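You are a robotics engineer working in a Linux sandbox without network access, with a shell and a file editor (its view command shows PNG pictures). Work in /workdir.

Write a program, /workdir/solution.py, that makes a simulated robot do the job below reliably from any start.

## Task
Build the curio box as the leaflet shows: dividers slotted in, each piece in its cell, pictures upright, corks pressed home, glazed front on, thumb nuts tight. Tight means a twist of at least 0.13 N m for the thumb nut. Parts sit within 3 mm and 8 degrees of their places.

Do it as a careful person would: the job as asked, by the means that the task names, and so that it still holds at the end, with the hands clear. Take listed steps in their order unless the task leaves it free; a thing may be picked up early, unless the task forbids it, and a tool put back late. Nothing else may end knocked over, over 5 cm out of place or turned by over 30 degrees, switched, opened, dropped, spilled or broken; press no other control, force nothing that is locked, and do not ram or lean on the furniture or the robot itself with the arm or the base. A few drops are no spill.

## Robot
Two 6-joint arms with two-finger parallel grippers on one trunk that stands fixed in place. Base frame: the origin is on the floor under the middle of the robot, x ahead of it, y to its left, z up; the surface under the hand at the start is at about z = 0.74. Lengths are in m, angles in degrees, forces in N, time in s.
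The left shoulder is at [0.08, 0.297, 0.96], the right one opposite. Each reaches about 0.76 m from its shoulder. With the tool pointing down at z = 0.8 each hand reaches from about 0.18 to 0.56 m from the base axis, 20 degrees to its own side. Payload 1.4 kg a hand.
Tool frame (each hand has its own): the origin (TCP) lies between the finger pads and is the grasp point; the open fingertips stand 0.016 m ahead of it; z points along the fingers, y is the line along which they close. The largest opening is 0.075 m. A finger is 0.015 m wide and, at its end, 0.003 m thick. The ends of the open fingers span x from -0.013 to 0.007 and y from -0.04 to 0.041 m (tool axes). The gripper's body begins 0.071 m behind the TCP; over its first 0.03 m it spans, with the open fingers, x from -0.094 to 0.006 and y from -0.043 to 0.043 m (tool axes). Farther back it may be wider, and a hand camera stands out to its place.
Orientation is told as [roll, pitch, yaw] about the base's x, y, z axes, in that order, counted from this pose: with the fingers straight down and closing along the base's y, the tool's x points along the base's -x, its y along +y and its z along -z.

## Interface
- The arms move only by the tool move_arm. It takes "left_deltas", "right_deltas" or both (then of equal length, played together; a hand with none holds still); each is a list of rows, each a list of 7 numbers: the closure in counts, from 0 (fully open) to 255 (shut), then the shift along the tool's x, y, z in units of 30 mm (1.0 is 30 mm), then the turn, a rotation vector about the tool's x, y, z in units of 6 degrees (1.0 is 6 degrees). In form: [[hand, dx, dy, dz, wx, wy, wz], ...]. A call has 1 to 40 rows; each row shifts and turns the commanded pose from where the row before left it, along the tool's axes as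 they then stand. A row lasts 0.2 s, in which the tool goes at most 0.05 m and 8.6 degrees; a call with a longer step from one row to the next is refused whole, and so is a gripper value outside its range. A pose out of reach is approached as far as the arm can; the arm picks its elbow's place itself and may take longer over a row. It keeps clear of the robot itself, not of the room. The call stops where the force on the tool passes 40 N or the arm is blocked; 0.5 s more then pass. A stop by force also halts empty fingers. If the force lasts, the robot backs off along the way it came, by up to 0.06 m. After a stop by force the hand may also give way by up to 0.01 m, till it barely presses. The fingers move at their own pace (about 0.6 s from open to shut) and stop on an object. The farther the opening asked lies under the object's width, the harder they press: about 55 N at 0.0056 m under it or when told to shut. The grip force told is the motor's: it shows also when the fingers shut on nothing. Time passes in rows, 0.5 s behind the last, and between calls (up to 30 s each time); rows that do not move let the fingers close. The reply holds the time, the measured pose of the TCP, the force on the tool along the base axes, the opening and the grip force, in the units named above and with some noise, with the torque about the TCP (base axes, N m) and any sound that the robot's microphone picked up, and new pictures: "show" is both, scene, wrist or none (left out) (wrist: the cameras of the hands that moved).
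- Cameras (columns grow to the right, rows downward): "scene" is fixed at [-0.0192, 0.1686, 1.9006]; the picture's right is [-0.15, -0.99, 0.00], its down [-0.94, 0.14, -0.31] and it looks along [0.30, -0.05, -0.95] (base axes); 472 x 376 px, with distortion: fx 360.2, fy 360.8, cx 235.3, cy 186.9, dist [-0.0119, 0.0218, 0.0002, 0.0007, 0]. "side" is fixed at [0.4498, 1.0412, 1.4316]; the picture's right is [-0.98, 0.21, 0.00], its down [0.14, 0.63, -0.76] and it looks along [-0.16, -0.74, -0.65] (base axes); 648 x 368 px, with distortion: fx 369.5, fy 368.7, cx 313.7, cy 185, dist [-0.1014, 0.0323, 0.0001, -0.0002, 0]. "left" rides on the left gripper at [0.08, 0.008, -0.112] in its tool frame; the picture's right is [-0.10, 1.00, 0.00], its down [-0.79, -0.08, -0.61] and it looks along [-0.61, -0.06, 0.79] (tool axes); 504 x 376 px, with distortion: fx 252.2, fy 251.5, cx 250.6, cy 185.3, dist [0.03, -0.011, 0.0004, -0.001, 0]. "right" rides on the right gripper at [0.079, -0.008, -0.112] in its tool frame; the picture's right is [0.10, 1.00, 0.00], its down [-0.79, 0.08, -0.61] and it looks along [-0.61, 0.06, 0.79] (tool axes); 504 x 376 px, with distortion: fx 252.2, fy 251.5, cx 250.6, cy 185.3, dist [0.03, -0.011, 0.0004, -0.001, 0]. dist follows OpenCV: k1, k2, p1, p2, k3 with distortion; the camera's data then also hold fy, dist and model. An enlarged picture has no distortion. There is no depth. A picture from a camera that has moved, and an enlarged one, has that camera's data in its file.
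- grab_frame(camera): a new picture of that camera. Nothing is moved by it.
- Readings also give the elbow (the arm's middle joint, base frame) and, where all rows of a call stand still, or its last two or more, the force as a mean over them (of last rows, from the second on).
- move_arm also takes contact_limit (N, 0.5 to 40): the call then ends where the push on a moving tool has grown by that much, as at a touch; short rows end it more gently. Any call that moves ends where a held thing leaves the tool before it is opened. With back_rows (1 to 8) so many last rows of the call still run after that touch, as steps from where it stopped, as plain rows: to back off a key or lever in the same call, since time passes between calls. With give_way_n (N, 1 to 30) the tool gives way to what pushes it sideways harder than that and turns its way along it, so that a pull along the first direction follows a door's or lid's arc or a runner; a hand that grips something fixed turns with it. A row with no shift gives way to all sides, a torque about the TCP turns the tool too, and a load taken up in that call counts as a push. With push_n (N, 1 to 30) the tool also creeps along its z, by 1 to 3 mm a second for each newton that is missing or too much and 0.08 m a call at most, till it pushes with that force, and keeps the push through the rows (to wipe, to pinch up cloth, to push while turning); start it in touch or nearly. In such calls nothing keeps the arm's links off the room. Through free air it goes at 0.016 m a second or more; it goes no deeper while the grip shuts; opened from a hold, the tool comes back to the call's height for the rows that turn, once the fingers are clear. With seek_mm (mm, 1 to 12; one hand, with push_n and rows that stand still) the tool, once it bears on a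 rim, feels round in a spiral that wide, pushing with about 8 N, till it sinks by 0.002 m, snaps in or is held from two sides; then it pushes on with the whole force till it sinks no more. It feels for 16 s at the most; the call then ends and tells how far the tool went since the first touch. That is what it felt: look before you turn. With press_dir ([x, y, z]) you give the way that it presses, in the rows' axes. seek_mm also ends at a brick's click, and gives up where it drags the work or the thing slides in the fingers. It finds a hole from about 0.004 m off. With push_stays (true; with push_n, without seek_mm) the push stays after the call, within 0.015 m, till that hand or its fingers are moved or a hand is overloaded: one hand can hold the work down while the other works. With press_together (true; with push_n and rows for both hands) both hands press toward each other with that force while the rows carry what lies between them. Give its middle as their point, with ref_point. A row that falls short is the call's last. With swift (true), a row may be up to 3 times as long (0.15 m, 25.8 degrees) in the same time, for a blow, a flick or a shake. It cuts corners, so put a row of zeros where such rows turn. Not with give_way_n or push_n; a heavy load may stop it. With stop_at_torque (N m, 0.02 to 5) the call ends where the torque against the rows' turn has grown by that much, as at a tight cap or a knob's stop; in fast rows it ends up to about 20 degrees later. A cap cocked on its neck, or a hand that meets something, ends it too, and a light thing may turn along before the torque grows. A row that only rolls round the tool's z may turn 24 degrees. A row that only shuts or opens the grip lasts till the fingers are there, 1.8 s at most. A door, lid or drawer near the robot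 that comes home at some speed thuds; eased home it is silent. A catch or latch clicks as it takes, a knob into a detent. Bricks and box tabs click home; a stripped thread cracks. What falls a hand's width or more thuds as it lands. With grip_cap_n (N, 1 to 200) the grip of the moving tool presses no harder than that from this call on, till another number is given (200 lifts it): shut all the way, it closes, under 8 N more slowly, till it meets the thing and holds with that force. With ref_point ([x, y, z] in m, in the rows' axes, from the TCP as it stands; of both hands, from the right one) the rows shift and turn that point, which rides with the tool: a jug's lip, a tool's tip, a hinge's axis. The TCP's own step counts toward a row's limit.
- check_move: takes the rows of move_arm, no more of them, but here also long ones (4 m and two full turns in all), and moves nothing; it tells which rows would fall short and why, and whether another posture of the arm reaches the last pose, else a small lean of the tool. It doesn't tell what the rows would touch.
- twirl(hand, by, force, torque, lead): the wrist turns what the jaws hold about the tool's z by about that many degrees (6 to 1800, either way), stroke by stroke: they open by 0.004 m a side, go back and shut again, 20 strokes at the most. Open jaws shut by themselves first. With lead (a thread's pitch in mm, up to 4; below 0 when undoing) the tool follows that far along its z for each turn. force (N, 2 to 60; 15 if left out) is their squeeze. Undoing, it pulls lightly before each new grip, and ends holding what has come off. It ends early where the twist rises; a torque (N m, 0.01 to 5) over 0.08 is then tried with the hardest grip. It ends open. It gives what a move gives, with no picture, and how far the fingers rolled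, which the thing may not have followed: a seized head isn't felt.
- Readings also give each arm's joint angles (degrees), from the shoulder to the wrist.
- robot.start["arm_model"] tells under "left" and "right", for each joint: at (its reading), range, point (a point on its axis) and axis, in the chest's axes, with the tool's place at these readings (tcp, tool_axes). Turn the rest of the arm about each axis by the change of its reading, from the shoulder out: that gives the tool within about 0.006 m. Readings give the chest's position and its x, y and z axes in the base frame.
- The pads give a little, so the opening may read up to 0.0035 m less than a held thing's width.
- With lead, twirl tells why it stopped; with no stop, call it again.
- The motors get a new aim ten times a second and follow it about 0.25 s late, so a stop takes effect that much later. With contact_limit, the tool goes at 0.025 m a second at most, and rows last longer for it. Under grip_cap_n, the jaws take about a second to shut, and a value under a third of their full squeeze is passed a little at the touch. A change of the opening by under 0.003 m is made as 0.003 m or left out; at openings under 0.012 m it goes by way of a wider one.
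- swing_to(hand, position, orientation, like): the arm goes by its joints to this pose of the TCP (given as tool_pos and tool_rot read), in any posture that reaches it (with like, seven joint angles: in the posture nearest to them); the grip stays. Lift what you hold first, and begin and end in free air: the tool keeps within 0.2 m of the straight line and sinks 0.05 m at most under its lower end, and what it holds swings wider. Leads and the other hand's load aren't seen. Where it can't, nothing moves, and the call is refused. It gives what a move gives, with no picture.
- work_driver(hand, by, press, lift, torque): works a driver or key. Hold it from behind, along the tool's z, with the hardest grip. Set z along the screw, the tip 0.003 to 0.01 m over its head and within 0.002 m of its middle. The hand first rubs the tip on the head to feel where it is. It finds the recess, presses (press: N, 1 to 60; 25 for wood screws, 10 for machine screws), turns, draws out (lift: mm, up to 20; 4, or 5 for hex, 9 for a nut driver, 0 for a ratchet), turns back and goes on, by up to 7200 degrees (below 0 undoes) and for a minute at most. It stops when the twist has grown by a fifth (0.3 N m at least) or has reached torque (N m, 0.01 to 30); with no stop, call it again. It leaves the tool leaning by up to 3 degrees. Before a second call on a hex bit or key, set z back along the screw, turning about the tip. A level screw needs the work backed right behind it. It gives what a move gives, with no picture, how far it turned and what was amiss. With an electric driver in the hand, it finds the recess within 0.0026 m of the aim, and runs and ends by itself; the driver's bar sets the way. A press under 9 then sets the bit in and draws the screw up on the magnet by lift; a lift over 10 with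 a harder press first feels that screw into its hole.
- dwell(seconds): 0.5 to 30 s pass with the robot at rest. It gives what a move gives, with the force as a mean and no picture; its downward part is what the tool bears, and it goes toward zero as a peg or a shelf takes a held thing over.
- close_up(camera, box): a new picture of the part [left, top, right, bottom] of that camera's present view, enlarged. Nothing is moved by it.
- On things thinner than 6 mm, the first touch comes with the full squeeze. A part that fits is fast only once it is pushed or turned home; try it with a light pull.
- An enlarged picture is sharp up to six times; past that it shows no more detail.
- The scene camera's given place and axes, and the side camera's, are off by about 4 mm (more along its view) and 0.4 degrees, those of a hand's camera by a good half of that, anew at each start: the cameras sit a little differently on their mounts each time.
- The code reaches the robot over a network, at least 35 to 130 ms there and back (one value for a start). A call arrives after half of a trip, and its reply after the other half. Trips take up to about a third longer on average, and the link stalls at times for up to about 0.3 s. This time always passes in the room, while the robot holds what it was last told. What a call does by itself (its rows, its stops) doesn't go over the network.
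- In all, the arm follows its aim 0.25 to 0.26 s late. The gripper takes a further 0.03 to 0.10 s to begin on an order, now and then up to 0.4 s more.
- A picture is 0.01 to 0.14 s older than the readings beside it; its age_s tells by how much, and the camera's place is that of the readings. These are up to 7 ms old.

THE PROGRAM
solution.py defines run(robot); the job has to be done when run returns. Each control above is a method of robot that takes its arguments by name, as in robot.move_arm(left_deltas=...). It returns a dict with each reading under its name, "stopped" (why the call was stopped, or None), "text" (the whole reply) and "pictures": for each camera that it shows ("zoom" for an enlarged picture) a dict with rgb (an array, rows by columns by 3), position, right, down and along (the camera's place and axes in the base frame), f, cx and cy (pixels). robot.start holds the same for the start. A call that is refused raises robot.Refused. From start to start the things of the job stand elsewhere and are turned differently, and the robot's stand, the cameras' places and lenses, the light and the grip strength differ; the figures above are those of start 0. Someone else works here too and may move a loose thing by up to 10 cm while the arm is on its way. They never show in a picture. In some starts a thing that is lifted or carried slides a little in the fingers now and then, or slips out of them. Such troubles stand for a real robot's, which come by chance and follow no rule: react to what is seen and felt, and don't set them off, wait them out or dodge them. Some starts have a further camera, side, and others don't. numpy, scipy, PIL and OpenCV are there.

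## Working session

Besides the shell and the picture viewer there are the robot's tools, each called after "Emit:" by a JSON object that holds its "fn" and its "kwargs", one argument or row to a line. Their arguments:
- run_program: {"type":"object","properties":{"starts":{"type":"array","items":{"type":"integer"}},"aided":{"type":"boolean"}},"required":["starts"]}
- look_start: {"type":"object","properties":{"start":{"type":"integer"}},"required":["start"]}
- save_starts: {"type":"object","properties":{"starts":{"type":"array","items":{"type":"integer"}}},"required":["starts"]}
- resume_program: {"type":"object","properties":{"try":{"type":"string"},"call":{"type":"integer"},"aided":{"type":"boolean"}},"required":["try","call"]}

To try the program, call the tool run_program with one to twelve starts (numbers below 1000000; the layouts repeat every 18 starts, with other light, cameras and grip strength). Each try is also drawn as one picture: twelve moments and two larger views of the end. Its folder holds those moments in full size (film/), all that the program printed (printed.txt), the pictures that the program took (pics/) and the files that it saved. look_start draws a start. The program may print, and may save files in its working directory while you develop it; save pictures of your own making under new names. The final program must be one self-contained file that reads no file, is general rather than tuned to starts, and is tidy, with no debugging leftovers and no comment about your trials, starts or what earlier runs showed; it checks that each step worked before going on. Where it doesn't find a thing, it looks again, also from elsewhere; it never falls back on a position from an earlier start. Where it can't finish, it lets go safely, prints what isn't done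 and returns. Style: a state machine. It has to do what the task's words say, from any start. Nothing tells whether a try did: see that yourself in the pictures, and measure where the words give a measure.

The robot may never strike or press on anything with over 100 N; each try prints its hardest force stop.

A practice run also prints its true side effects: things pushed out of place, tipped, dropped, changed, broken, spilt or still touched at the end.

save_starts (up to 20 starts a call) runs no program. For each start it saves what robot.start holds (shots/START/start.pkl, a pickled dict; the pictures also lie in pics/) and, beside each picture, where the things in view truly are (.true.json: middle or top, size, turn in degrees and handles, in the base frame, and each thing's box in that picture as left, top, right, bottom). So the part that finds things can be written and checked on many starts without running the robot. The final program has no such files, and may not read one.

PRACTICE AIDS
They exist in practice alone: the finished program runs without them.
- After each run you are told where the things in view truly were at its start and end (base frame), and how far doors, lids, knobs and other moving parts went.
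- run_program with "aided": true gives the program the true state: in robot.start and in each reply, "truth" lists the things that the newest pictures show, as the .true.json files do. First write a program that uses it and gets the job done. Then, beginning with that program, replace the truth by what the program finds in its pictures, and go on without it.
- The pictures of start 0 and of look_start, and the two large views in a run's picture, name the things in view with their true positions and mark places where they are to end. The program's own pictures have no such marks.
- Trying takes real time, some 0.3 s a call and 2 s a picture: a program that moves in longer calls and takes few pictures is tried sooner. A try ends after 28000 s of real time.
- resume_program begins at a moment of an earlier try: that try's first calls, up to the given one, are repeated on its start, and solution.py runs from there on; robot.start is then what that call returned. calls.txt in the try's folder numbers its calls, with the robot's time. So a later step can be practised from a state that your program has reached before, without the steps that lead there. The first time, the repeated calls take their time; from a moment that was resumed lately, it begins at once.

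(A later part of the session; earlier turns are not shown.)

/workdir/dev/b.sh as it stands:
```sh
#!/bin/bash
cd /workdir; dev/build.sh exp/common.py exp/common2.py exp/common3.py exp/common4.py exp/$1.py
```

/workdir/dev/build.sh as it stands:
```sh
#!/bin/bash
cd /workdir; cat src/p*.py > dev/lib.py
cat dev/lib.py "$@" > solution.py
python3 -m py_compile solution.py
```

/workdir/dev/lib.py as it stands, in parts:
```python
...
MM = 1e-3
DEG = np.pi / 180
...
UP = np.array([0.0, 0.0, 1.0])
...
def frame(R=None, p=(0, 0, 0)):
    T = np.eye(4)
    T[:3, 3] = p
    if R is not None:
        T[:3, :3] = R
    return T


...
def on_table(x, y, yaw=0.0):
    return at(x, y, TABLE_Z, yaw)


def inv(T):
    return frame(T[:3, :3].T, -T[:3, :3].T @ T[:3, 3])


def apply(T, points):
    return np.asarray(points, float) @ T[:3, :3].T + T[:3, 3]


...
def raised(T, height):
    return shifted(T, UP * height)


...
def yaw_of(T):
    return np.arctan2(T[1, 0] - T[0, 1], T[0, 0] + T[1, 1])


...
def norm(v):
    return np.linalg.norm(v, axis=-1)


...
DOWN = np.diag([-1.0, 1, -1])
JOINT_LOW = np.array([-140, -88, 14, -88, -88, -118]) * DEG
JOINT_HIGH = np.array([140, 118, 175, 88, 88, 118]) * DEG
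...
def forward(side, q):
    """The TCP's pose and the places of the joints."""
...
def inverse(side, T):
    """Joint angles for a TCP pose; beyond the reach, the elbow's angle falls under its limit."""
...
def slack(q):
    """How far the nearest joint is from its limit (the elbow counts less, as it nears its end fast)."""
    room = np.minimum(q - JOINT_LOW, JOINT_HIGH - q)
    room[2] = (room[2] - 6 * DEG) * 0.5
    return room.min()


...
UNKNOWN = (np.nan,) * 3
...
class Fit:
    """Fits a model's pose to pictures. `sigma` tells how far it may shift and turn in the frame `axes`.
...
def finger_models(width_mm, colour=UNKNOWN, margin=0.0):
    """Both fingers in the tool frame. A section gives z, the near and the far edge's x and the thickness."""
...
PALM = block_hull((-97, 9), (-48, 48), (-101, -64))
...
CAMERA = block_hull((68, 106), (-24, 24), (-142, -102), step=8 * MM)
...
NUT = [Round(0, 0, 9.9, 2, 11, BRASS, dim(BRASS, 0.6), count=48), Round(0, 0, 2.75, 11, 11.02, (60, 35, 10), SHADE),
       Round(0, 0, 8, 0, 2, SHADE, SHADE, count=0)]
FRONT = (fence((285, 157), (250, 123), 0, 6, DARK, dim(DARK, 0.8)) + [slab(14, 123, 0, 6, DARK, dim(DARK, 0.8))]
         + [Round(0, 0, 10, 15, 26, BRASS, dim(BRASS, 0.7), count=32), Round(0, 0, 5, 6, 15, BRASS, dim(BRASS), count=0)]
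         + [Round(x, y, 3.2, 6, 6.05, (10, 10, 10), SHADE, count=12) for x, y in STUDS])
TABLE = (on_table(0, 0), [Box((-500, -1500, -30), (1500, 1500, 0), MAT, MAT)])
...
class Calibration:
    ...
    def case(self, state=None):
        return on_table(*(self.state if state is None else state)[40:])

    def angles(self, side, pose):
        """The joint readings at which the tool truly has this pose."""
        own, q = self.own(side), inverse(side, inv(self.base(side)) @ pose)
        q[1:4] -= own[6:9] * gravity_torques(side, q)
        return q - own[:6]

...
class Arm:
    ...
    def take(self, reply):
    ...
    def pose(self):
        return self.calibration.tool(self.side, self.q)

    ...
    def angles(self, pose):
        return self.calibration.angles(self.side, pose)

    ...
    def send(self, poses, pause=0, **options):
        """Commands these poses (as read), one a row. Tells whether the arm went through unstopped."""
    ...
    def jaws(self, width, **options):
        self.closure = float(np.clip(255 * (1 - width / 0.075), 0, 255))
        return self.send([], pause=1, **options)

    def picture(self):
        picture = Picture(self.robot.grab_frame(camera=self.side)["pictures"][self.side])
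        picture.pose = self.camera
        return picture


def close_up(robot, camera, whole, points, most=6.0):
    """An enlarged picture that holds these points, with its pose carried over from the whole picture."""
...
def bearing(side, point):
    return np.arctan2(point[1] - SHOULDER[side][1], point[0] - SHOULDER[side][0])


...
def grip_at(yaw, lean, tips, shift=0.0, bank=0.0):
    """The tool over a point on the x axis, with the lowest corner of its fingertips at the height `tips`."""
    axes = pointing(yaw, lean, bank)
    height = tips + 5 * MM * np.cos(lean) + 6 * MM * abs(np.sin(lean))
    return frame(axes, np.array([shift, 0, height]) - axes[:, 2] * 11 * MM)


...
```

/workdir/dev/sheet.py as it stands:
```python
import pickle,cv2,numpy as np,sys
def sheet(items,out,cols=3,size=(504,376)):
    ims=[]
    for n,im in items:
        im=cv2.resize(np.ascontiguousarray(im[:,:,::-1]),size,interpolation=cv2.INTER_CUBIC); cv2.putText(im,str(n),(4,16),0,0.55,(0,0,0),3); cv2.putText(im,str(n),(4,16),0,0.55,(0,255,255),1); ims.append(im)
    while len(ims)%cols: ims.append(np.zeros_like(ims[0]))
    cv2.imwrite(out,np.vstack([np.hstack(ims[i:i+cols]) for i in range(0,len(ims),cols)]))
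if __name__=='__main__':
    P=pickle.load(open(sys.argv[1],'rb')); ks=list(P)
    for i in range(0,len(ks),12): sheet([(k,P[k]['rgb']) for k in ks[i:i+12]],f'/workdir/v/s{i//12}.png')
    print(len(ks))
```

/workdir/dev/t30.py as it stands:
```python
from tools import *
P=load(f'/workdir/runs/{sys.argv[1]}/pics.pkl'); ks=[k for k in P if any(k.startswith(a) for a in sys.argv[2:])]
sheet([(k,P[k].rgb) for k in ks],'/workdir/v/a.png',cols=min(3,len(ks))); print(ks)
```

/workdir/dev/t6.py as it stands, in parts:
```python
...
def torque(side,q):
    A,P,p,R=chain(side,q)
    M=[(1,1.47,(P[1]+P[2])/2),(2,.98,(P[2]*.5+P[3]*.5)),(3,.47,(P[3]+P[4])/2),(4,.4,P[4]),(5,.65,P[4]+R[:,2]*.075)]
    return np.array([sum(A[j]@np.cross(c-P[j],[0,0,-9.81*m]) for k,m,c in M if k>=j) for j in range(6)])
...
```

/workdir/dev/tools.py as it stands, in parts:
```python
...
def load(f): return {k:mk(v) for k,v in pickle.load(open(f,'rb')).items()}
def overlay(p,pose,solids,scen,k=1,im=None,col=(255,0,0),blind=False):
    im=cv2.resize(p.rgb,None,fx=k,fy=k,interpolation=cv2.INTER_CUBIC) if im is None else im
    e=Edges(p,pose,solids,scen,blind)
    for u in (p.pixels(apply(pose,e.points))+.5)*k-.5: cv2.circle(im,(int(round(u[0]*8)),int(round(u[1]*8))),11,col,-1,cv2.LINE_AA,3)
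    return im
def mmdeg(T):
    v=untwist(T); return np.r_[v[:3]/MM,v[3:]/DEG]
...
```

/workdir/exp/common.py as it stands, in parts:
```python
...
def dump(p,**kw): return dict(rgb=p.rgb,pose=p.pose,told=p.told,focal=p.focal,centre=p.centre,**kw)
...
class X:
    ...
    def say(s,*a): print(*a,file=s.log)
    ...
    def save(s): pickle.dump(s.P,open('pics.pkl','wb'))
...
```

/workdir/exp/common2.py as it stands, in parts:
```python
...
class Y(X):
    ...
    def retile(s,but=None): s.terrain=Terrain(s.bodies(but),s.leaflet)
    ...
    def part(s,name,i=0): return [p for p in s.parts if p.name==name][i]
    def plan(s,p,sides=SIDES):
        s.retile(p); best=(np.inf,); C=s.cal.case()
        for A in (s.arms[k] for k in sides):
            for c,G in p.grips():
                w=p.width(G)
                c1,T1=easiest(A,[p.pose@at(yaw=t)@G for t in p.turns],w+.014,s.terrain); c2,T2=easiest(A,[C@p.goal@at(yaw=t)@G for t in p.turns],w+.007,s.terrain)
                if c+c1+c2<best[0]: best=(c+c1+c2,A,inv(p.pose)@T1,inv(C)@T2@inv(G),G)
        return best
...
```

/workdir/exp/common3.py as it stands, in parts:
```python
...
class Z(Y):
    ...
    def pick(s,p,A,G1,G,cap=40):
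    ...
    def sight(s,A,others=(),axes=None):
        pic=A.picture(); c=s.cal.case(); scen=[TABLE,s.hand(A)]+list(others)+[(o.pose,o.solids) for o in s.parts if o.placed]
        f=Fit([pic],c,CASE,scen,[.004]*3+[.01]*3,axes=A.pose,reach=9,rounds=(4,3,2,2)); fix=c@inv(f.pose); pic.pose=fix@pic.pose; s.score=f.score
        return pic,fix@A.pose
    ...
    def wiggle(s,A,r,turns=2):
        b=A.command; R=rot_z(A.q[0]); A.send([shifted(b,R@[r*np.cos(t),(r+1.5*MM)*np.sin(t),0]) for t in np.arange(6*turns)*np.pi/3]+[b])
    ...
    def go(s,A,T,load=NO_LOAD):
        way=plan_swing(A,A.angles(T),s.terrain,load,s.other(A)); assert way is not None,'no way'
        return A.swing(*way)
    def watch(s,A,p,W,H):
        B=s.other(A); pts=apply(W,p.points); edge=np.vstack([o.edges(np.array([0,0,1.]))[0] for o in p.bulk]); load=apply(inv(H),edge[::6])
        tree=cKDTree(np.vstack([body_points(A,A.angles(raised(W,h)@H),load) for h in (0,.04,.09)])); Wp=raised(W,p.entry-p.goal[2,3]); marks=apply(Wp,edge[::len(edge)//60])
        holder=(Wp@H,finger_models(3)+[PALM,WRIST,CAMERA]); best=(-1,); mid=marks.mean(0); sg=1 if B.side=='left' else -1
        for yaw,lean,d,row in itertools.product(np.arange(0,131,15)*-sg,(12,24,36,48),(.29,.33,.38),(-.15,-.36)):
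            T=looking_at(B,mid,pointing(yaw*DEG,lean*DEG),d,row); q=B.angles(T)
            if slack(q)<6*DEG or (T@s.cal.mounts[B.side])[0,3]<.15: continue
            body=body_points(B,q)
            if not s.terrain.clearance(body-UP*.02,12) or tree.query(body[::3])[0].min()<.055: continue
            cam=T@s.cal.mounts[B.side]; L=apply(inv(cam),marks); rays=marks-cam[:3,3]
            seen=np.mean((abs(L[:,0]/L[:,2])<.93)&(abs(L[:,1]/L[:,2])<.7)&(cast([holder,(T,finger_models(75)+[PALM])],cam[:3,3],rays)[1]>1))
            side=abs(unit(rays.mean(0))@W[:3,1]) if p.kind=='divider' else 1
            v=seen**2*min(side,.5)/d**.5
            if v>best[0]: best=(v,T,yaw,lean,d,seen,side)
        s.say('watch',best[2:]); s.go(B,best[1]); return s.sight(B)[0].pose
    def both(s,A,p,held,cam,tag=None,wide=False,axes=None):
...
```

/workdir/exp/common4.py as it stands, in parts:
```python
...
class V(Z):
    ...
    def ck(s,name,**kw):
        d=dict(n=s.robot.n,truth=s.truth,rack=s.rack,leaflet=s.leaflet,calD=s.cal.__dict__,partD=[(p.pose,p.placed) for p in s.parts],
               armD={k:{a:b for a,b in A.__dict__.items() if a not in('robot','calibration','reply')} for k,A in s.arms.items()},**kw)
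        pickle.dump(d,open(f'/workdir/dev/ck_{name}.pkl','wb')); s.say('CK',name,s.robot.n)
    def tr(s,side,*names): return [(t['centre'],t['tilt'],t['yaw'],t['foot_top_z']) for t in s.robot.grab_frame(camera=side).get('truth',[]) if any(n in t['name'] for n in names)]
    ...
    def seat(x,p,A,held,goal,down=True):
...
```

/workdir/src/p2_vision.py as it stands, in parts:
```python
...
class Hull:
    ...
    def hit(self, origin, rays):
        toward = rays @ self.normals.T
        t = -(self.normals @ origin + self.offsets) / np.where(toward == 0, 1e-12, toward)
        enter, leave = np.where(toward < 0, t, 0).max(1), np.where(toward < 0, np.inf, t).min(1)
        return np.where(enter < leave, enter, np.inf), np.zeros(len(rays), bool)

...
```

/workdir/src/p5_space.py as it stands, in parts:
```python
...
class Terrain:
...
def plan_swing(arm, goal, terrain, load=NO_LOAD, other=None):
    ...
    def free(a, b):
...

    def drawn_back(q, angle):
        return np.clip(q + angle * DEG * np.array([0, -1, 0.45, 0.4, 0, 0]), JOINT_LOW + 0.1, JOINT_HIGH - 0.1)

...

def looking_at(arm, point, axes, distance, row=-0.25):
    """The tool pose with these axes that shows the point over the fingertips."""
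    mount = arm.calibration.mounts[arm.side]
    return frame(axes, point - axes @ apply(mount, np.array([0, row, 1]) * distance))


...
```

Emit:
{"fn": "resume_program", "kwargs": {
  "try": "022_start11",
  "call": 140,
  "aided": true
}}

```text
start 11: the program crashed; ended at 171 s after 12 calls; force stops 0; side effects: curio lid is still touched; picture: runs/023_start11/film.png
truly, at the start (base frame, m): black curio case middle [0.384, 0.129, 0.769], turned -91.0 degrees; long divider middle [0.561, -0.233, 0.762], turned -89.0 degrees; short divider middle [0.526, -0.154, 0.762], turned -89.0 degrees; short divider middle [0.528, -0.314, 0.762], turned -89.0 degrees; short divider middle [0.493, -0.234, 0.762], turned -89.0 degrees; red pigment jar middle [0.263, 0.266, 0.751], turned -52.0 degrees; blue pigment jar middle [0.397, -0.352, 0.751], turned 60.0 degrees; green pigment jar middle [0.384, -0.082, 0.751], turned -3.0 degrees; red cotton reel middle [0.301, -0.177, 0.755], turned -61.0 degrees; black cotton reel middle [0.423, -0.294, 0.755], turned 72.0 degrees; fish picture block middle [0.435, -0.056, 0.753], turned -177.0 degrees; bee picture block middle [0.328, -0.247, 0.753], turned 150.0 degrees; watch picture block middle [0.266, 0.019, 0.753], turned -80.0 degrees; glazed front middle [0.318, 0.461, 0.753], turned -84.0 degrees; cork stopper middle [0.249, 0.17, 0.748], turned 129.0 degrees; cork stopper middle [0.383, -0.163, 0.748], turned -6.0 degrees
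truly, at the end (base frame, m): black curio case middle [0.384, 0.129, 0.769], turned -91.0 degrees; long divider middle [0.561, -0.233, 0.762], turned -89.0 degrees; short divider middle [0.526, -0.154, 0.762], turned -89.0 degrees; short divider middle [0.528, -0.314, 0.762], turned -89.0 degrees; short divider middle [0.493, -0.234, 0.762], turned -89.0 degrees; red pigment jar middle [0.263, 0.266, 0.751], turned -52.0 degrees; blue pigment jar middle [0.397, -0.352, 0.751], turned 60.0 degrees; green pigment jar middle [0.415, 0.033, 0.758], turned 45.0 degrees; red cotton reel middle [0.301, -0.177, 0.755], turned -61.0 degrees; black cotton reel middle [0.423, -0.294, 0.755], turned 72.0 degrees; fish picture block middle [0.435, -0.056, 0.753], turned -177.0 degrees; bee picture block middle [0.328, -0.247, 0.753], turned 150.0 degrees; watch picture block middle [0.266, 0.019, 0.753], turned -80.0 degrees; glazed front middle [0.315, 0.46, 0.804], turned -84.0 degrees; cork stopper middle [0.249, 0.17, 0.748], turned 129.0 degrees; cork stopper middle [0.415, 0.033, 0.772], turned 14.0 degrees
solution.py:254: RuntimeWarning: divide by zero encountered in scalar divide
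  spread = np.arccos(min(1.0, self.radius / norm(e)))
Traceback (most recent call last):
  File "solution.py", line 1164, in run
    cam=x.watch(A,p,W,inv(held)); x.go(A,raised(W,.05)@inv(held),apply(held,p.points)); B=x.other(A); n=0
                                  ~~~~^^^^^^^^^^^^^^^^^^^^^^^^^^^^^^^^^^^^^^^^^^^^^^^^
  File "solution.py", line 1089, in go
    way=plan_swing(A,A.angles(T),s.terrain,load,s.other(A)); assert way is not None,'no way'
                                                                    ^^^^^^^^^^^^^^^
AssertionError: no way
```

```bash
cd /workdir; cat runs/023_start11/log.txt | cut -c1-260 | tail -42; tail -3 runs/023_start11/calls.txt | cut -c1-150
```

```text
q [-29.7  28.9 107.3  37.3   9.6  59.9] G [-1.9  0.  27.8] 10.000000000000012
front hover 0.92 197 [ 2.6  2.3  0.6  0.  -0.1 -0. ]
shut [-0.7  0.2 -0.5] c [-2.   0.6 -2. ] F [-2.1 -1.3 -0.3] w 19.0 60.7 
lift 0.949685534591195 159 [-0.   0.2 -0.4 -0.1 -0.6  0.1] [([0.315, 0.46, 0.804], 1, -84.0, [0.789, 0.82])]
watch (np.int64(75), 48, 0.38, np.float64(0.9838709677419355), 1)
150 165.8 s grab_frame
151 170.8 s move_arm
152 170.9 s grab_frame
```

```bash
cd /workdir; python3 - <<'EOF'
s=open('exp/e13.py').read()
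s=s.replace("cam=x.watch(A,p,W,inv(held)); x.go(A,raised(W,.05)@inv(held),apply(held,p.points));","x.go(A,raised(W,.05)@inv(held),apply(held,p.points)); cam=x.watch(A,p,W,inv(held));")
open('exp/e13.py','w').write(s)
s=open('exp/common3.py').read()
s=s.replace("s.go(B,best[1]); return s.sight(B)[0].pose","s.go(B,best[1]); c=s.sight(B,[(A.pose@inv(H),p.bulk),(A.pose,holder[1])])[0].pose; s.say('watch score',s.score); return c")
open('exp/common3.py','w').write(s)
EOF
dev/b.sh e13
```

```text
(no output)
```

Emit:
{"fn": "resume_program", "kwargs": {
  "try": "022_start11",
  "call": 140,
  "aided": true
}}

```text
start 11: the program crashed; ended at 166 s after 10 calls; force stops 0; side effects: curio lid is still touched; picture: runs/024_start11/film.png
truly, at the start (base frame, m): black curio case middle [0.384, 0.129, 0.769], turned -91.0 degrees; long divider middle [0.561, -0.233, 0.762], turned -89.0 degrees; short divider middle [0.526, -0.154, 0.762], turned -89.0 degrees; short divider middle [0.528, -0.314, 0.762], turned -89.0 degrees; short divider middle [0.493, -0.234, 0.762], turned -89.0 degrees; red pigment jar middle [0.263, 0.266, 0.751], turned -52.0 degrees; blue pigment jar middle [0.397, -0.352, 0.751], turned 60.0 degrees; green pigment jar middle [0.384, -0.082, 0.751], turned -3.0 degrees; red cotton reel middle [0.301, -0.177, 0.755], turned -61.0 degrees; black cotton reel middle [0.423, -0.294, 0.755], turned 72.0 degrees; fish picture block middle [0.435, -0.056, 0.753], turned -177.0 degrees; bee picture block middle [0.328, -0.247, 0.753], turned 150.0 degrees; watch picture block middle [0.266, 0.019, 0.753], turned -80.0 degrees; glazed front middle [0.318, 0.461, 0.753], turned -84.0 degrees; cork stopper middle [0.249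, 0.17, 0.748], turned 129.0 degrees; cork stopper middle [0.383, -0.163, 0.748], turned -6.0 degrees
truly, at the end (base frame, m): black curio case middle [0.384, 0.129, 0.769], turned -91.0 degrees; long divider middle [0.561, -0.233, 0.762], turned -89.0 degrees; short divider middle [0.526, -0.154, 0.762], turned -89.0 degrees; short divider middle [0.528, -0.314, 0.762], turned -89.0 degrees; short divider middle [0.493, -0.234, 0.762], turned -89.0 degrees; red pigment jar middle [0.263, 0.266, 0.751], turned -52.0 degrees; blue pigment jar middle [0.397, -0.352, 0.751], turned 60.0 degrees; red cotton reel middle [0.301, -0.177, 0.755], turned -61.0 degrees; black cotton reel middle [0.423, -0.294, 0.755], turned 72.0 degrees; fish picture block middle [0.435, -0.056, 0.753], turned -177.0 degrees; bee picture block middle [0.328, -0.247, 0.753], turned 150.0 degrees; watch picture block middle [0.266, 0.019, 0.753], turned -80.0 degrees; glazed front middle [0.317, 0.46, 0.805], turned -84.0 degrees; cork stopper middle [0.249, 0.17, 0.748], turned 129.0 degrees; cork stopper middle [0.415, 0.033, 0.772], turned 14.0 degrees; cork stopper middle [0.324, -0.064, 0.748], turned 89.0 degrees
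Traceback (most recent call last):
  File "solution.py", line 1164, in run
    x.go(A,raised(W,.05)@inv(held),apply(held,p.points)); cam=x.watch(A,p,W,inv(held)); B=x.other(A); n=0
    ~~~~^^^^^^^^^^^^^^^^^^^^^^^^^^^^^^^^^^^^^^^^^^^^^^^^
  File "solution.py", line 1089, in go
    way=plan_swing(A,A.angles(T),s.terrain,load,s.other(A)); assert way is not None,'no way'
                                                                    ^^^^^^^^^^^^^^^
AssertionError: no way
```

```bash
cd /workdir; cat runs/024_start11/log.txt | cut -c1-260 | tail -42; tail -3 runs/024_start11/calls.txt | cut -c1-150
```

```text
q [-29.7  28.9 107.3  37.3   9.6  59.9] G [-1.9  0.  27.8] 10.000000000000012
front hover 0.93 197 [ 3.4  1.8  1.3  0.  -0.1  0. ]
shut [-0.1 -0.  -0.4] c [-2.3 -0.1 -1.9] F [1.5 0.2 0.5] w 19.0 60.3 
lift 0.9444444444444444 162 [ 0.9  0.2  0.3 -0.1 -0.6  0.1] [([0.317, 0.46, 0.805], 1, -84.0, [0.789, 0.82])]
148 165.3 s move_arm
149 165.4 s grab_frame
150 165.6 s grab_frame
```

```bash
cd /workdir; python3 - <<'EOF'
s=open('src/p5_space.py').read()
a=s.index("    def drawn_back(q, angle):"); b=s.index("def looking_at")
s=s[:a]+'''    def retreats(q):
        """Places to draw back to from these joint readings: straight up, or by the shoulder."""
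        up = [inverse(arm.side, raised(forward(arm.side, q)[0], height)) for height in (0.04, 0.08, 0.13)]
        back = [np.clip(q + angle * DEG * np.array([0, -1, 0.45, 0.4, 0, 0]), JOINT_LOW + 0.1, JOINT_HIGH - 0.1)
                for angle in (12, 24, 40, 60)]
        return [q] + [via for via in up + back if slack(via) > 2 * DEG and free(q, via)]

    if free(arm.q, goal):
        return [goal]
    routes = [[arm.q, a, b, goal] for a, b in itertools.product(retreats(arm.q), retreats(goal))]
    for _, a, b, _ in sorted(routes, key=lambda route: np.abs(np.diff(route, axis=0)).max(1).sum()):
        if free(a, b):
            return [via for via in (a, b) if via is not arm.q and via is not goal] + [goal]
    return None


'''+s[b:]
open('src/p5_space.py','w').write(s)
EOF
dev/b.sh e13
```

```text
(no output)
```

Emit:
{"fn": "resume_program", "kwargs": {
  "try": "022_start11",
  "call": 140,
  "aided": true
}}

```text
start 11: the program ran to its end; ended at 220 s after 83 calls; force stops 0; side effects: none; picture: runs/025_start11/film.png
truly, at the start (base frame, m): black curio case middle [0.384, 0.129, 0.769], turned -91.0 degrees; long divider middle [0.561, -0.233, 0.762], turned -89.0 degrees; short divider middle [0.526, -0.154, 0.762], turned -89.0 degrees; short divider middle [0.528, -0.314, 0.762], turned -89.0 degrees; short divider middle [0.493, -0.234, 0.762], turned -89.0 degrees; red pigment jar middle [0.263, 0.266, 0.751], turned -52.0 degrees; blue pigment jar middle [0.397, -0.352, 0.751], turned 60.0 degrees; green pigment jar middle [0.384, -0.082, 0.751], turned -3.0 degrees; red cotton reel middle [0.301, -0.177, 0.755], turned -61.0 degrees; black cotton reel middle [0.423, -0.294, 0.755], turned 72.0 degrees; fish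 picture block middle [0.435, -0.056, 0.753], turned -177.0 degrees; bee picture block middle [0.328, -0.247, 0.753], turned 150.0 degrees; watch picture block middle [0.266, 0.019, 0.753], turned -80.0 degrees; glazed front middle [0.318, 0.461, 0.753], turned -84.0 degrees; cork stopper middle [0.249, 0.17, 0.748], turned 129.0 degrees; cork stopper middle [0.383, -0.163, 0.748], turned -6.0 degrees
truly, at the end (base frame, m): black curio case middle [0.384, 0.129, 0.769], turned -91.0 degrees; long divider middle [0.561, -0.233, 0.762], turned -89.0 degrees; short divider middle [0.526, -0.154, 0.762], turned -89.0 degrees; short divider middle [0.528, -0.314, 0.762], turned -89.0 degrees; short divider middle [0.493, -0.234, 0.762], turned -89.0 degrees; red pigment jar middle [0.263, 0.266, 0.751], turned -52.0 degrees; blue pigment jar middle [0.397, -0.352, 0.751], turned 60.0 degrees; green pigment jar middle [0.415, 0.033, 0.758], turned 45.0 degrees; red cotton reel middle [0.301, -0.177, 0.755], turned -61.0 degrees; black cotton reel middle [0.423, -0.294, 0.755], turned 72.0 degrees; fish picture block middle [0.435, -0.056, 0.753], turned -177.0 degrees; bee picture block middle [0.328, -0.247, 0.753], turned 150.0 degrees; watch picture block middle [0.266, 0.019, 0.753], turned -80.0 degrees; glazed front middle [0.385, 0.13, 0.796], turned 89.0 degrees; cork stopper middle [0.249, 0.17, 0.748], turned 129.0 degrees; cork stopper middle [0.415, 0.033, 0.772], turned 14.0 degrees
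solution.py:254: RuntimeWarning: divide by zero encountered in scalar divide
  spread = np.arccos(min(1.0, self.radius / norm(e)))
```

```bash
cd /workdir; cat runs/025_start11/log.txt | cut -c1-260 | tail -42; tail -3 runs/025_start11/calls.txt | cut -c1-150
```

```text
q [-29.7  28.9 107.3  37.3   9.6  59.9] G [-1.9  0.  27.8] 10.000000000000012
front hover 0.89 197 [ 3.   1.2  1.7  0.  -0.  -0.1]
shut [-0.4  0.3 -0.6] c [-0.9 -0.1 -1.5] F [0.4 1.1 0.6] w 19.0 59.8 
lift 0.96875 160 [ 1.4  0.1  0.5 -0.1 -0.6  0.2] [([0.315, 0.459, 0.805], 1, -84.0, [0.79, 0.821])]
watch (np.int64(75), 48, 0.38, np.float64(0.9838709677419355), 1)
watch score 0.8519362186788155
hover [-2.2 -4.2 46.2 -0.7  0.2  0.7] 0.57 0.80 168 h [-1.1 -0.8  1.2  0.  -0.2 -0.1] F [-3.7  2.1 -1.9] [([0.381, 0.133, 0.842], 1, 89.0, [0.827, 0.857])]
up0 [ 0.6 -1.7 19.7 -0.4  0.2  0.1] 0.50 0.79 219 h [-1.2 -0.6  1.3 -0.  -0.2 -0.1] F [ 0.5  0.  -1. ] [([0.383, 0.13, 0.815], 0, 89.0, [0.8, 0.83])]
up1 [ 0.7  0.4 19.5  0.1  0.2 -0.1] 0.46 0.81 221 h [-1.6 -0.6  1.   0.  -0.2 -0.1] F [ 1.5 -1.5 -2.3] [([0.385, 0.13, 0.815], 0, 89.0, [0.8, 0.83])]
up2 [-0.8 -0.3 18.8  0.  -0.1 -0.1] 0.48 0.79 209 h [-1.4 -0.4  1.  -0.  -0.2 -0.1] F [ 1.7 -1.3 -1. ] [([0.384, 0.132, 0.814], 0, 89.0, [0.8, 0.828])]
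up3 [ 0.6  0.8 19.7 -0.1  0.1 -0.1] 0.47 0.84 219 h [-1.5 -0.5  1.  -0.  -0.2 -0. ] F [-0.6 -0.9  0. ] [([0.385, 0.13, 0.815], 0, 89.0, [0.801, 0.829])]
up4 [-0.8 -0.2 18.9  0.1  0.1 -0.1] 0.49 0.81 219 h [-1.5 -0.3  0.9 -0.  -0.1 -0. ] F [-1.2  0.2 -1.2] [([0.384, 0.132, 0.814], 0, 89.0, [0.8, 0.829])]
up5 [-0.5  0.5 19.5 -0.1  0.1  0.2] 0.47 0.81 222 h [-1.3 -0.2  1.1 -0.1 -0.2 -0. ] F [ 0.7  0.2 -1.9] [([0.385, 0.131, 0.815], 0, 89.0, [0.801, 0.829])]
up6 [ 0.1  0.7 19.7  0.3 -0.  -0.2] 0.49 0.81 221 h [-1.4 -0.1  0.9 -0.  -0.2 -0. ] F [ 2.2 -1.2 -1.6] [([0.385, 0.131, 0.815], 0, 89.0, [0.801, 0.829])]
up7 [ 0.  -0.6 19.6 -0.2 -0.   0.4] 0.50 0.82 217 h [-1.5  0.   1.2 -0.  -0.2 -0. ] F [-1.6  0.  -1.1] [([0.384, 0.131, 0.815], 0, 89.0, [0.801, 0.829])]
down [ 1.   1.1 14.6  0.2 -0.2  0.3] 0.47 0.75 238 h [-1.5  0.1  1.  -0.1 -0.2 -0. ] F [ 0.  -0.3 -0.2] [([0.385, 0.13, 0.81], 0, 89.0, [0.796, 0.824])]
wig [ 1.3  0.2  7.2 -0.3 -0.5  0.3] 0.48 0.64 218 h [-1.7  0.2  1.   0.  -0.2 -0. ] F [ 3.3 -1.5 -3.5] [([0.384, 0.13, 0.803], 0, 89.0, [0.788, 0.817])]
push [ 1.2  0.5  0.6 -0.2 -0.2  0.3] 0.55 0.63 203 h [-1.6  0.3  1.1  0.   0.1 -0. ] F [-0.4 -1.1  3.3] [([0.385, 0.13, 0.796], 0, 89.0, [0.782, 0.809])]
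wig2 [ 1.3  0.7  0.6 -0.2 -0.2  0.3] 0.56 0.63 203 h [-1.7  0.4  1.1  0.1  0.1 -0. ] F [-2.3  0.9  3.7] [([0.385, 0.13, 0.796], 0, 89.0, [0.782, 0.809])]
[([0.384, 0.129, 0.769], 0, -91.0, [0.74, 0.797]), ([0.385, 0.13, 0.796], 0, 89.0, [0.782, 0.809])]
CK nuts 223
221 214.6 s move_arm
222 214.8 s grab_frame
223 219.7 s move_arm
```

```bash
cd /workdir/dev; cat > t31.py <<'EOF'
from tools import *
P=load('/workdir/runs/025_start11/pics.pkl'); ims=[]
for k in ['lift','hoverb','up7b','hover','up7','wig2']:
    p=P[k]; ims.append(overlay(p,p.fit,FRONT,[(p.tool,finger_models(19,UNKNOWN,1.5)+[PALM,CAMERA]),TABLE]))
cv2.imwrite('/workdir/v/a.png',np.vstack([np.hstack(ims[i:i+3]) for i in (0,3)])[...,::-1])
EOF
python3 t31.py
```

```text
(no output)
```

View /workdir/v/a.png

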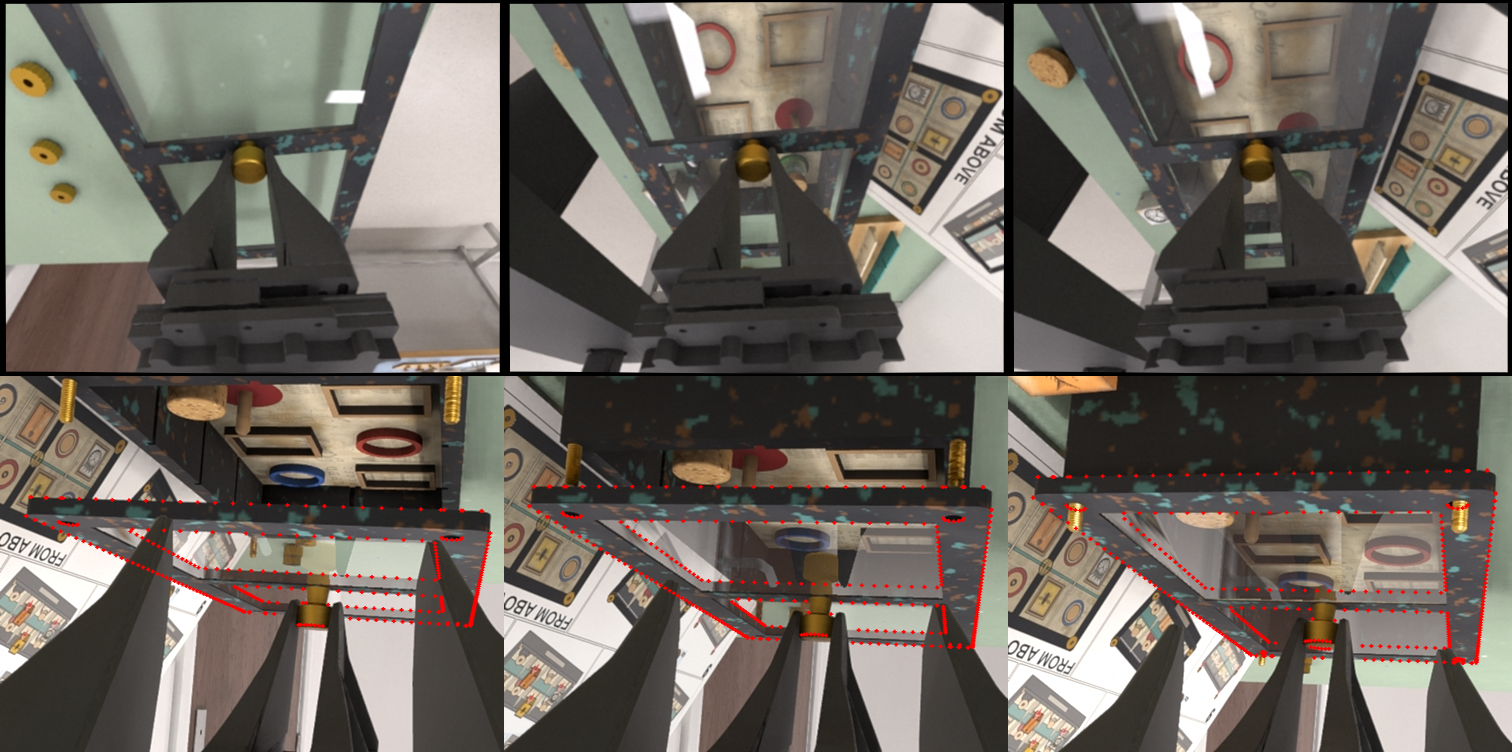

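```bash
cd /workdir; sed -i 's/return np.where(enter < leave, enter, np.inf), np.zeros/return np.where((enter < leave) \& (enter > 0), enter, np.inf), np.zeros/' src/p2_vision.py
cat > exp/e14.py <<'EOF'
def run(robot):
    x=V(robot,'nuts'); x.part('front').bulk=FRONT
    try:
        A=x.arms['left']; p=x.part('thumb nut',2); c=x.cal.case()
        p=min(x.parts[-4:],key=lambda n:norm((c@n.goal)[:2,3]-[.3,.3])); p.pose=on_table(.452,.332); x.retile(p)
        p.grips=lambda:[(0,grip_at(0,0,p.tips))]
        _,A,G1,goal,G=x.plan(p,['left']); x.say('q',A.angles(c@goal@G)/DEG,'G',G[:3,3]/MM)
        held=x.pick(p,A,G1,G,cap=40); x.say(x.tr('left','nut'))
        where,bias=x.seat(p,A,held,goal,down=False); W=c@goal
        def look(tag):
            x.P[tag]=dump(close_up(x.robot,'left',A.picture(),apply(A.pose@held,(p.points-[0,0,.005])*2+[0,0,.005])),tool=A.pose)
            x.say(tag,where()[1],f'{x.score:.2f}','F',A.force,'T',A.torque*100,f'w {A.width*1e3:.1f}',x.tr('left','nut'),A.reply['stopped'])
        look('n up'); b=A.command; A.send([raised(b,-.003),raised(b,-.005),raised(b,-.008)]); look('n down'); x.wiggle(A,.0015); look('n wig')
        x.ck('twirl',held=held,bias=bias,W=W)
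        for k in range(6):
            r=x.robot.twirl(hand='left',by=720,force=15,lead=.8); A.take(r); A.command=A.reading
            x.say([l for l in r['text'].split('\n') if not l.startswith(('left_','right','chest'))]); look(f'n tw{k}')
    finally: x.save()
EOF
dev/b.sh e14
```

```text
(no output)
```

Emit:
{"fn": "resume_program", "kwargs": {
  "try": "025_start11",
  "call": 223,
  "aided": true
}}

```text
start 11: the program ran to its end; ended at 336 s after 67 calls; force stops 0; side effects: none; picture: runs/026_start11/film.png
truly, at the start (base frame, m): black curio case middle [0.384, 0.129, 0.769], turned -91.0 degrees; long divider middle [0.561, -0.233, 0.762], turned -89.0 degrees; short divider middle [0.526, -0.154, 0.762], turned -89.0 degrees; short divider middle [0.528, -0.314, 0.762], turned -89.0 degrees; short divider middle [0.493, -0.234, 0.762], turned -89.0 degrees; red pigment jar middle [0.263, 0.266, 0.751], turned -52.0 degrees; blue pigment jar middle [0.397, -0.352, 0.751], turned 60.0 degrees; green pigment jar middle [0.384, -0.082, 0.751], turned -3.0 degrees; red cotton reel middle [0.301, -0.177, 0.755], turned -61.0 degrees; black cotton reel middle [0.423, -0.294, 0.755], turned 72.0 degrees; fish picture block middle [0.435, -0.056, 0.753], turned -177.0 degrees; bee picture block middle [0.328, -0.247, 0.753], turned 150.0 degrees; watch picture block middle [0.266, 0.019, 0.753], turned -80.0 degrees; glazed front middle [0.318, 0.461, 0.753], turned -84.0 degrees; cork stopper middle [0.249, 0.17, 0.748], turned 129.0 degrees; cork stopper middle [0.383, -0.163, 0.748], turned -6.0 degrees
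truly, at the end (base frame, m): black curio case middle [0.384, 0.129, 0.769], turned -91.0 degrees; long divider middle [0.561, -0.233, 0.762], turned -89.0 degrees; short divider middle [0.526, -0.154, 0.762], turned -89.0 degrees; short divider middle [0.528, -0.314, 0.762], turned -89.0 degrees; short divider middle [0.493, -0.234, 0.762], turned -89.0 degrees; red pigment jar middle [0.263, 0.266, 0.751], turned -52.0 degrees; blue pigment jar middle [0.397, -0.352, 0.751], turned 60.0 degrees; green pigment jar middle [0.415, 0.033, 0.758], turned 45.0 degrees; red cotton reel middle [0.301, -0.177, 0.755], turned -61.0 degrees; black cotton reel middle [0.423, -0.294, 0.755], turned 72.0 degrees; fish picture block middle [0.435, -0.056, 0.753], turned -177.0 degrees; bee picture block middle [0.328, -0.247, 0.753], turned 150.0 degrees; watch picture block middle [0.266, 0.019, 0.753], turned -80.0 degrees; glazed front middle [0.384, 0.13, 0.796], turned 89.0 degrees; cork stopper middle [0.249, 0.17, 0.748], turned 129.0 degrees; cork stopper middle [0.415, 0.033, 0.772], turned 14.0 degrees
```

```bash
cd /workdir; cat runs/026_start11/log.txt | cut -c1-420 | tail -42; tail -3 runs/026_start11/calls.txt | cut -c1-150; cd dev; python3 t30.py 026_start11 'n ' thumb
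```

```text
q [ -9.4  19.4 124.5  34.7   0.8   5.7] G [ 0.  0. 18.]
thumb nut hover 1.00 90 [ 2.6 -0.8 -0.4  0.   0.  -0. ]
hover 0.83 104 [ 1.2  0.6 -3.   0.  -0.   0. ] y 1.27
shut [-2.   0.1 -2. ] c [ 0.1 -1.  -1.1] F [ 1.3 -0.1 -0.3] w 18.8 35.6 
shut 0.76 71 [ 1.1  0.2  0.3 -0.1 -0.   0. ] y 0.25
held 0.73 71 [-0.1 -0.   0.1 -0.1 -0.  -0. ] y 0.21
[]
[ 0.9 -0.8  3. ] [ 1.   0.2 -0.3] [ 0.  -0.   0.2] 0.89
n up [ 0.  -0.  12.7  0.1 -0.   0.1] 0.88 F [-0.1 -1.   1.9] T [1. 3. 1.] w 18.8 [] None
n down [-0.7  0.5  7.3  0.2  0.1  0. ] 0.88 F [-0.9  0.2  3.8] T [-9.  2.  4.] w 18.8 [] None
n wig [-0.7  0.5  7.3  0.1  0.1  0.2] 0.87 F [-0.5  0.7  4. ] T [-9.  5.  5.] w 18.8 [] None
CK twirl 260
['time: 322.1', 'fingers rolled: 167.0', 'strokes: 3', 'stopped: the grip shut on nothing']
n tw0 [  -1.4   -1.5   28.3   -0.1    1.4 -120.7] 0.70 F [-0.1 -0.2  0.9] T [-2.  0. -2.] w 0.0 [] the grip shut on nothing
['time: 324.8', 'fingers rolled: 0.0', 'strokes: 0', 'stopped: the jaws are shut, and hold nothing']
n tw1 [  -1.4   -1.6   28.2   -0.1    1.4 -120.7] 0.71 F [-0.3 -0.3  0.8] T [ 2. -3.  2.] w 0.0 [] the jaws are shut, and hold nothing
['time: 327.5', 'fingers rolled: 0.0', 'strokes: 0', 'stopped: the jaws are shut, and hold nothing']
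n tw2 [  -1.5   -1.6   28.1   -0.1    1.4 -120.7] 0.70 F [-0.6  0.2  0.2] T [ 0.  2. -1.] w 0.0 [] the jaws are shut, and hold nothing
['time: 330.1', 'fingers rolled: 0.0', 'strokes: 0', 'stopped: the jaws are shut, and hold nothing']
n tw3 [  -1.5   -1.6   28.2   -0.1    1.4 -120.7] 0.70 F [-0.3  0.4  0.7] T [2. 5. 1.] w 0.0 [] the jaws are shut, and hold nothing
['time: 332.8', 'fingers rolled: 0.0', 'strokes: 0', 'stopped: the jaws are shut, and hold nothing']
n tw4 [  -1.6   -1.6   28.1   -0.1    1.4 -120.7] 0.70 F [ 0.3 -0.4  0.7] T [ 2.  2. -3.] w 0.0 [] the jaws are shut, and hold nothing
['time: 335.5', 'fingers rolled: 0.0', 'strokes: 0', 'stopped: the jaws are shut, and hold nothing']
n tw5 [  -1.6   -1.6   28.1   -0.1    1.4 -120.7] 0.70 F [-0.9  0.4 -0.2] T [3. 3. 1.] w 0.0 [] the jaws are shut, and hold nothing
288 335.8 s close_up
289 335.9 s grab_frame
290 336.1 s grab_frame
['thumb nut_hover', 'thumb nut_shut', 'thumb nut_held', 'n up', 'n down', 'n wig', 'n tw0', 'n tw1', 'n tw2', 'n tw3', 'n tw4', 'n tw5']
```

View /workdir/v/a.png

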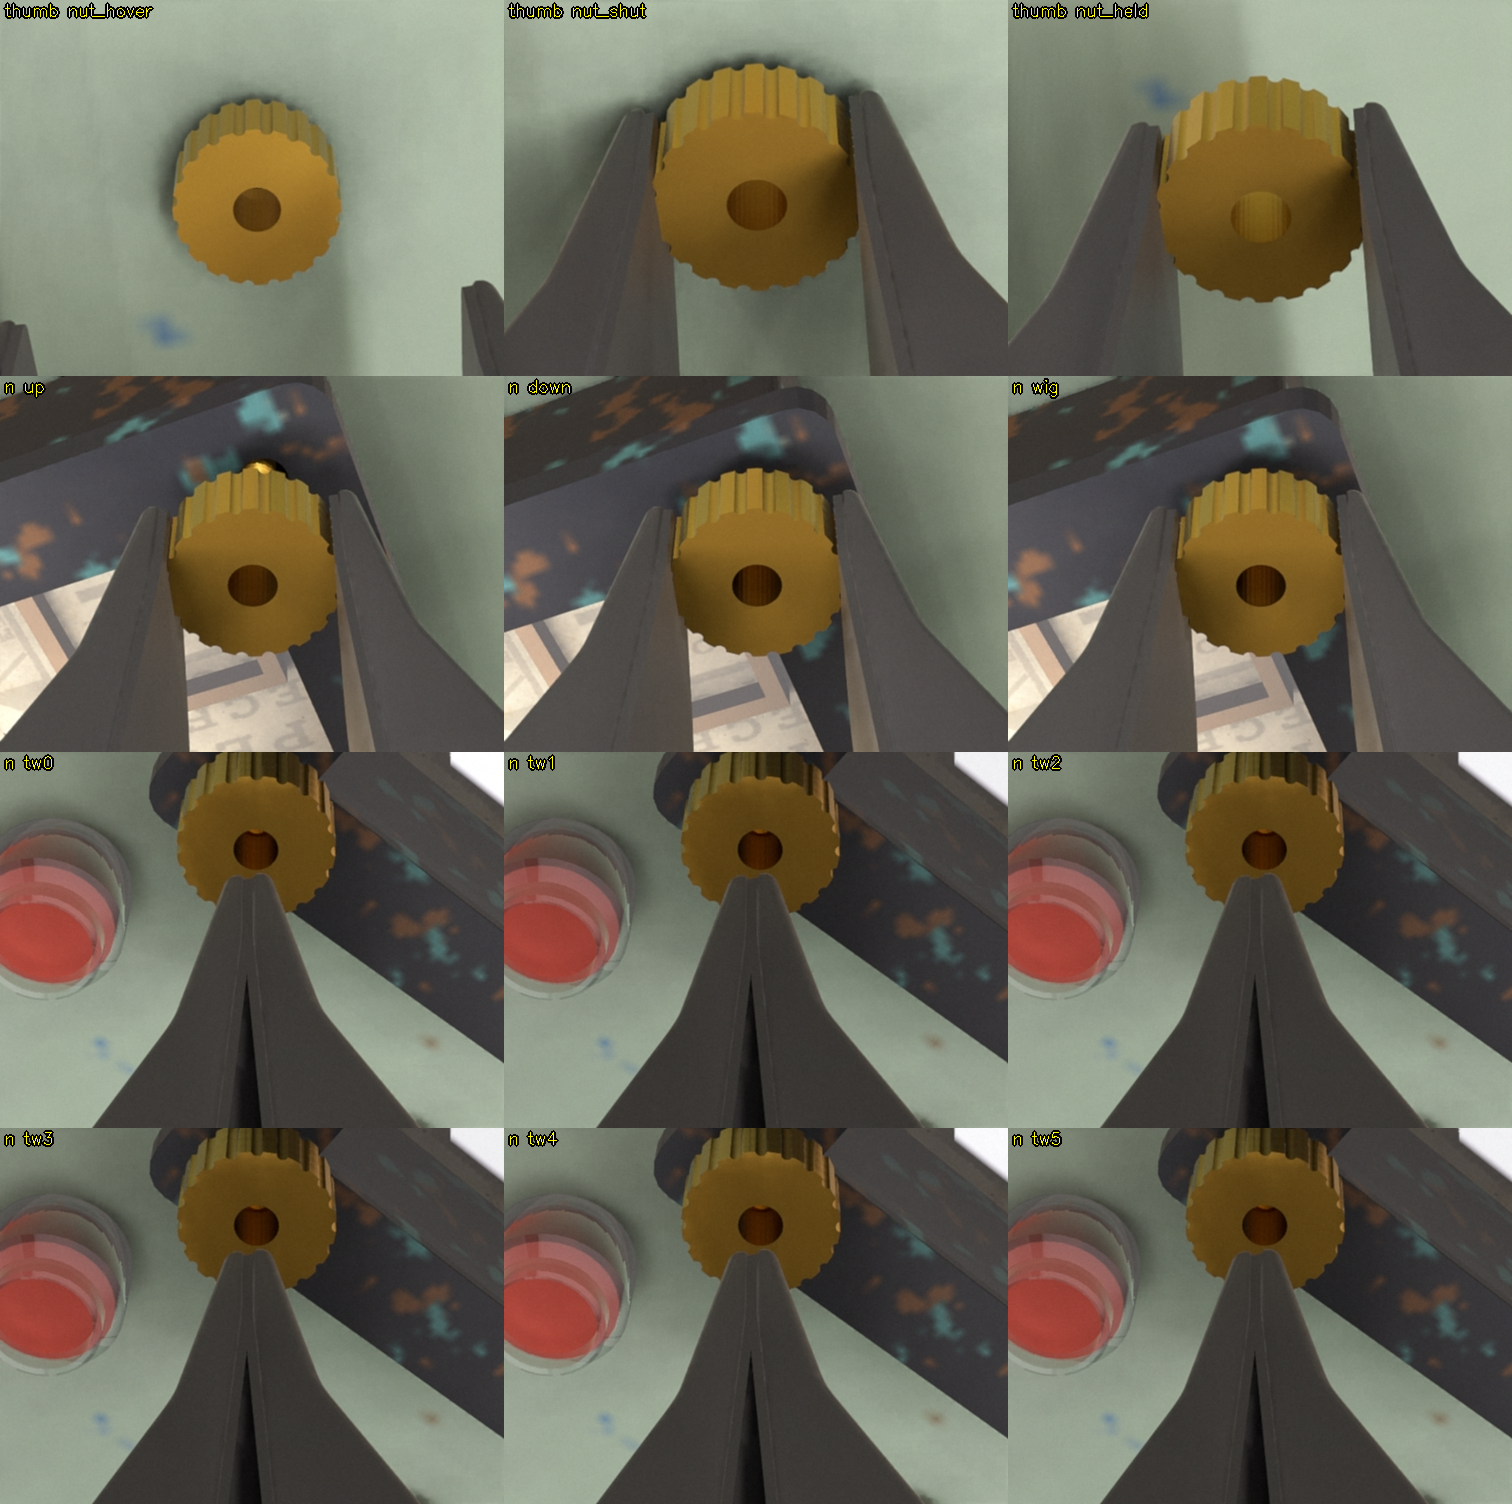

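```bash
cd /workdir; ls runs/026_start11 runs/026_start11/film; sed -n 255,268p runs/026_start11/calls.txt | cut -c1-150
```

```text
runs/026_start11:
calls.txt
film
film.png
log.txt
pics
pics.pkl
printed.txt
solution.py

runs/026_start11/film:
00_151s.png
01_160s.png
02_172s.png
03_181s.png
04_192s.png
05_202s.png
06_202s.png
07_214s.png
08_226s.png
09_240s.png
10_322s.png
11_336s.png
255 246.8 s grab_frame
256 250.0 s move_arm
257 250.1 s grab_frame
258 250.2 s close_up
259 250.3 s grab_frame
260 250.6 s grab_frame
261 322.1 s twirl
262 322.2 s grab_frame
263 322.3 s close_up
264 322.5 s grab_frame
265 322.7 s grab_frame
266 324.8 s twirl
267 324.9 s grab_frame
268 325.0 s close_up
```

```bash
cd /workdir; cat > exp/e15.py <<'EOF'
def run(robot):
    x=V(robot,'twirl'); x.part('front').bulk=FRONT
    try:
        A=x.arms['left']; c=x.cal.case(); p=min(x.parts[-4:],key=lambda n:norm((c@n.goal)[:2,3]-[.3,.3])); W=x.W; held=x.held
        y0=yaw_of(A.pose@frame(DOWN)); az=bearing('left',W[:3,3]); z=.0073; bias=x.bias
        def T(yaw,z): return frame(None,W[:3,3]+UP*z)@grip_at(yaw,0,.003)
        def cmd(yaw,z,b): return forward('left',A.angles(T(yaw,z))+b)[0]
        def arc(a,b,z0,z1,bs,**kw):
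            n=int(abs(b-a)/(8*DEG))+1; return A.send([cmd(a+(b-a)*k/n,z0+(z1-z0)*k/n,bs) for k in range(1,n+1)],**kw)
        def look(tag):
            pic,tool=x.sight(A,[(raised(W,z),NUT)]); zp=close_up(x.robot,'left',pic,apply(raised(W,z),(p.points-[0,0,.005])*1.6+[0,0,.005]))
            f=Fit([zp],raised(W,z),NUT,[(tool,finger_models(round(A.width/MM),UNKNOWN,1.)+[PALM])],[.0005,.0005,.003,.002,.002,.002],reach=30,blind=True,rounds=(5,4,3,2))
            x.P[tag]=dump(zp,tool=tool,fit=f.pose)
            x.say(tag,'nut',mmdeg(inv(W)@f.pose)[:3].round(1),f'{f.score:.2f} {x.score:.2f}','in tool',apply(inv(tool),f.pose[:3,3])/MM,'F',A.force,f'w {A.width*1e3:.1f}',A.reply['left_finger_force']); return tool,f.pose[2,3]-W[2,3]
        hi,lo=az+95*DEG,az-95*DEG; x.say('q5',A.angles(T(hi,z))/DEG,A.angles(T(lo,z))/DEG)
        A.jaws(0,grip_cap_n=15); arc(y0,lo,z-.003,z-.003,0*bias); b=np.zeros(6)
        for k in range(22):
            A.jaws(.032); arc(lo,hi,z+.002,z+.002,b); A.send([cmd(hi,z,b)])
            tool,z=look(f's{k}'); b+=(A.angles(T(hi,z))-A.angles(tool))*.5
            A.jaws(0,grip_cap_n=15); out=[]; ys=np.linspace(hi,lo,5 if z>.001 else 9)
            for a,e in zip(ys,ys[1:]): arc(a,e,z-.002,z-.002,0*b); out.append(A.torque[2]*100)
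            x.say('   T',np.array(out),'F',A.force,A.reply['time'],[l for l in A.reply['text'].split('\n') if not l.startswith(('left_','right','chest','time','left j'))])
            if k==3: x.P['end']=dump(A.picture())
            if k==0 or z<.002: x.ck(f'nut{k}',z=z,b=b,W=W)
            if np.mean(out[-2:])>14: break
    finally: x.save()
EOF
dev/b.sh e15
```

```text
(no output)
```

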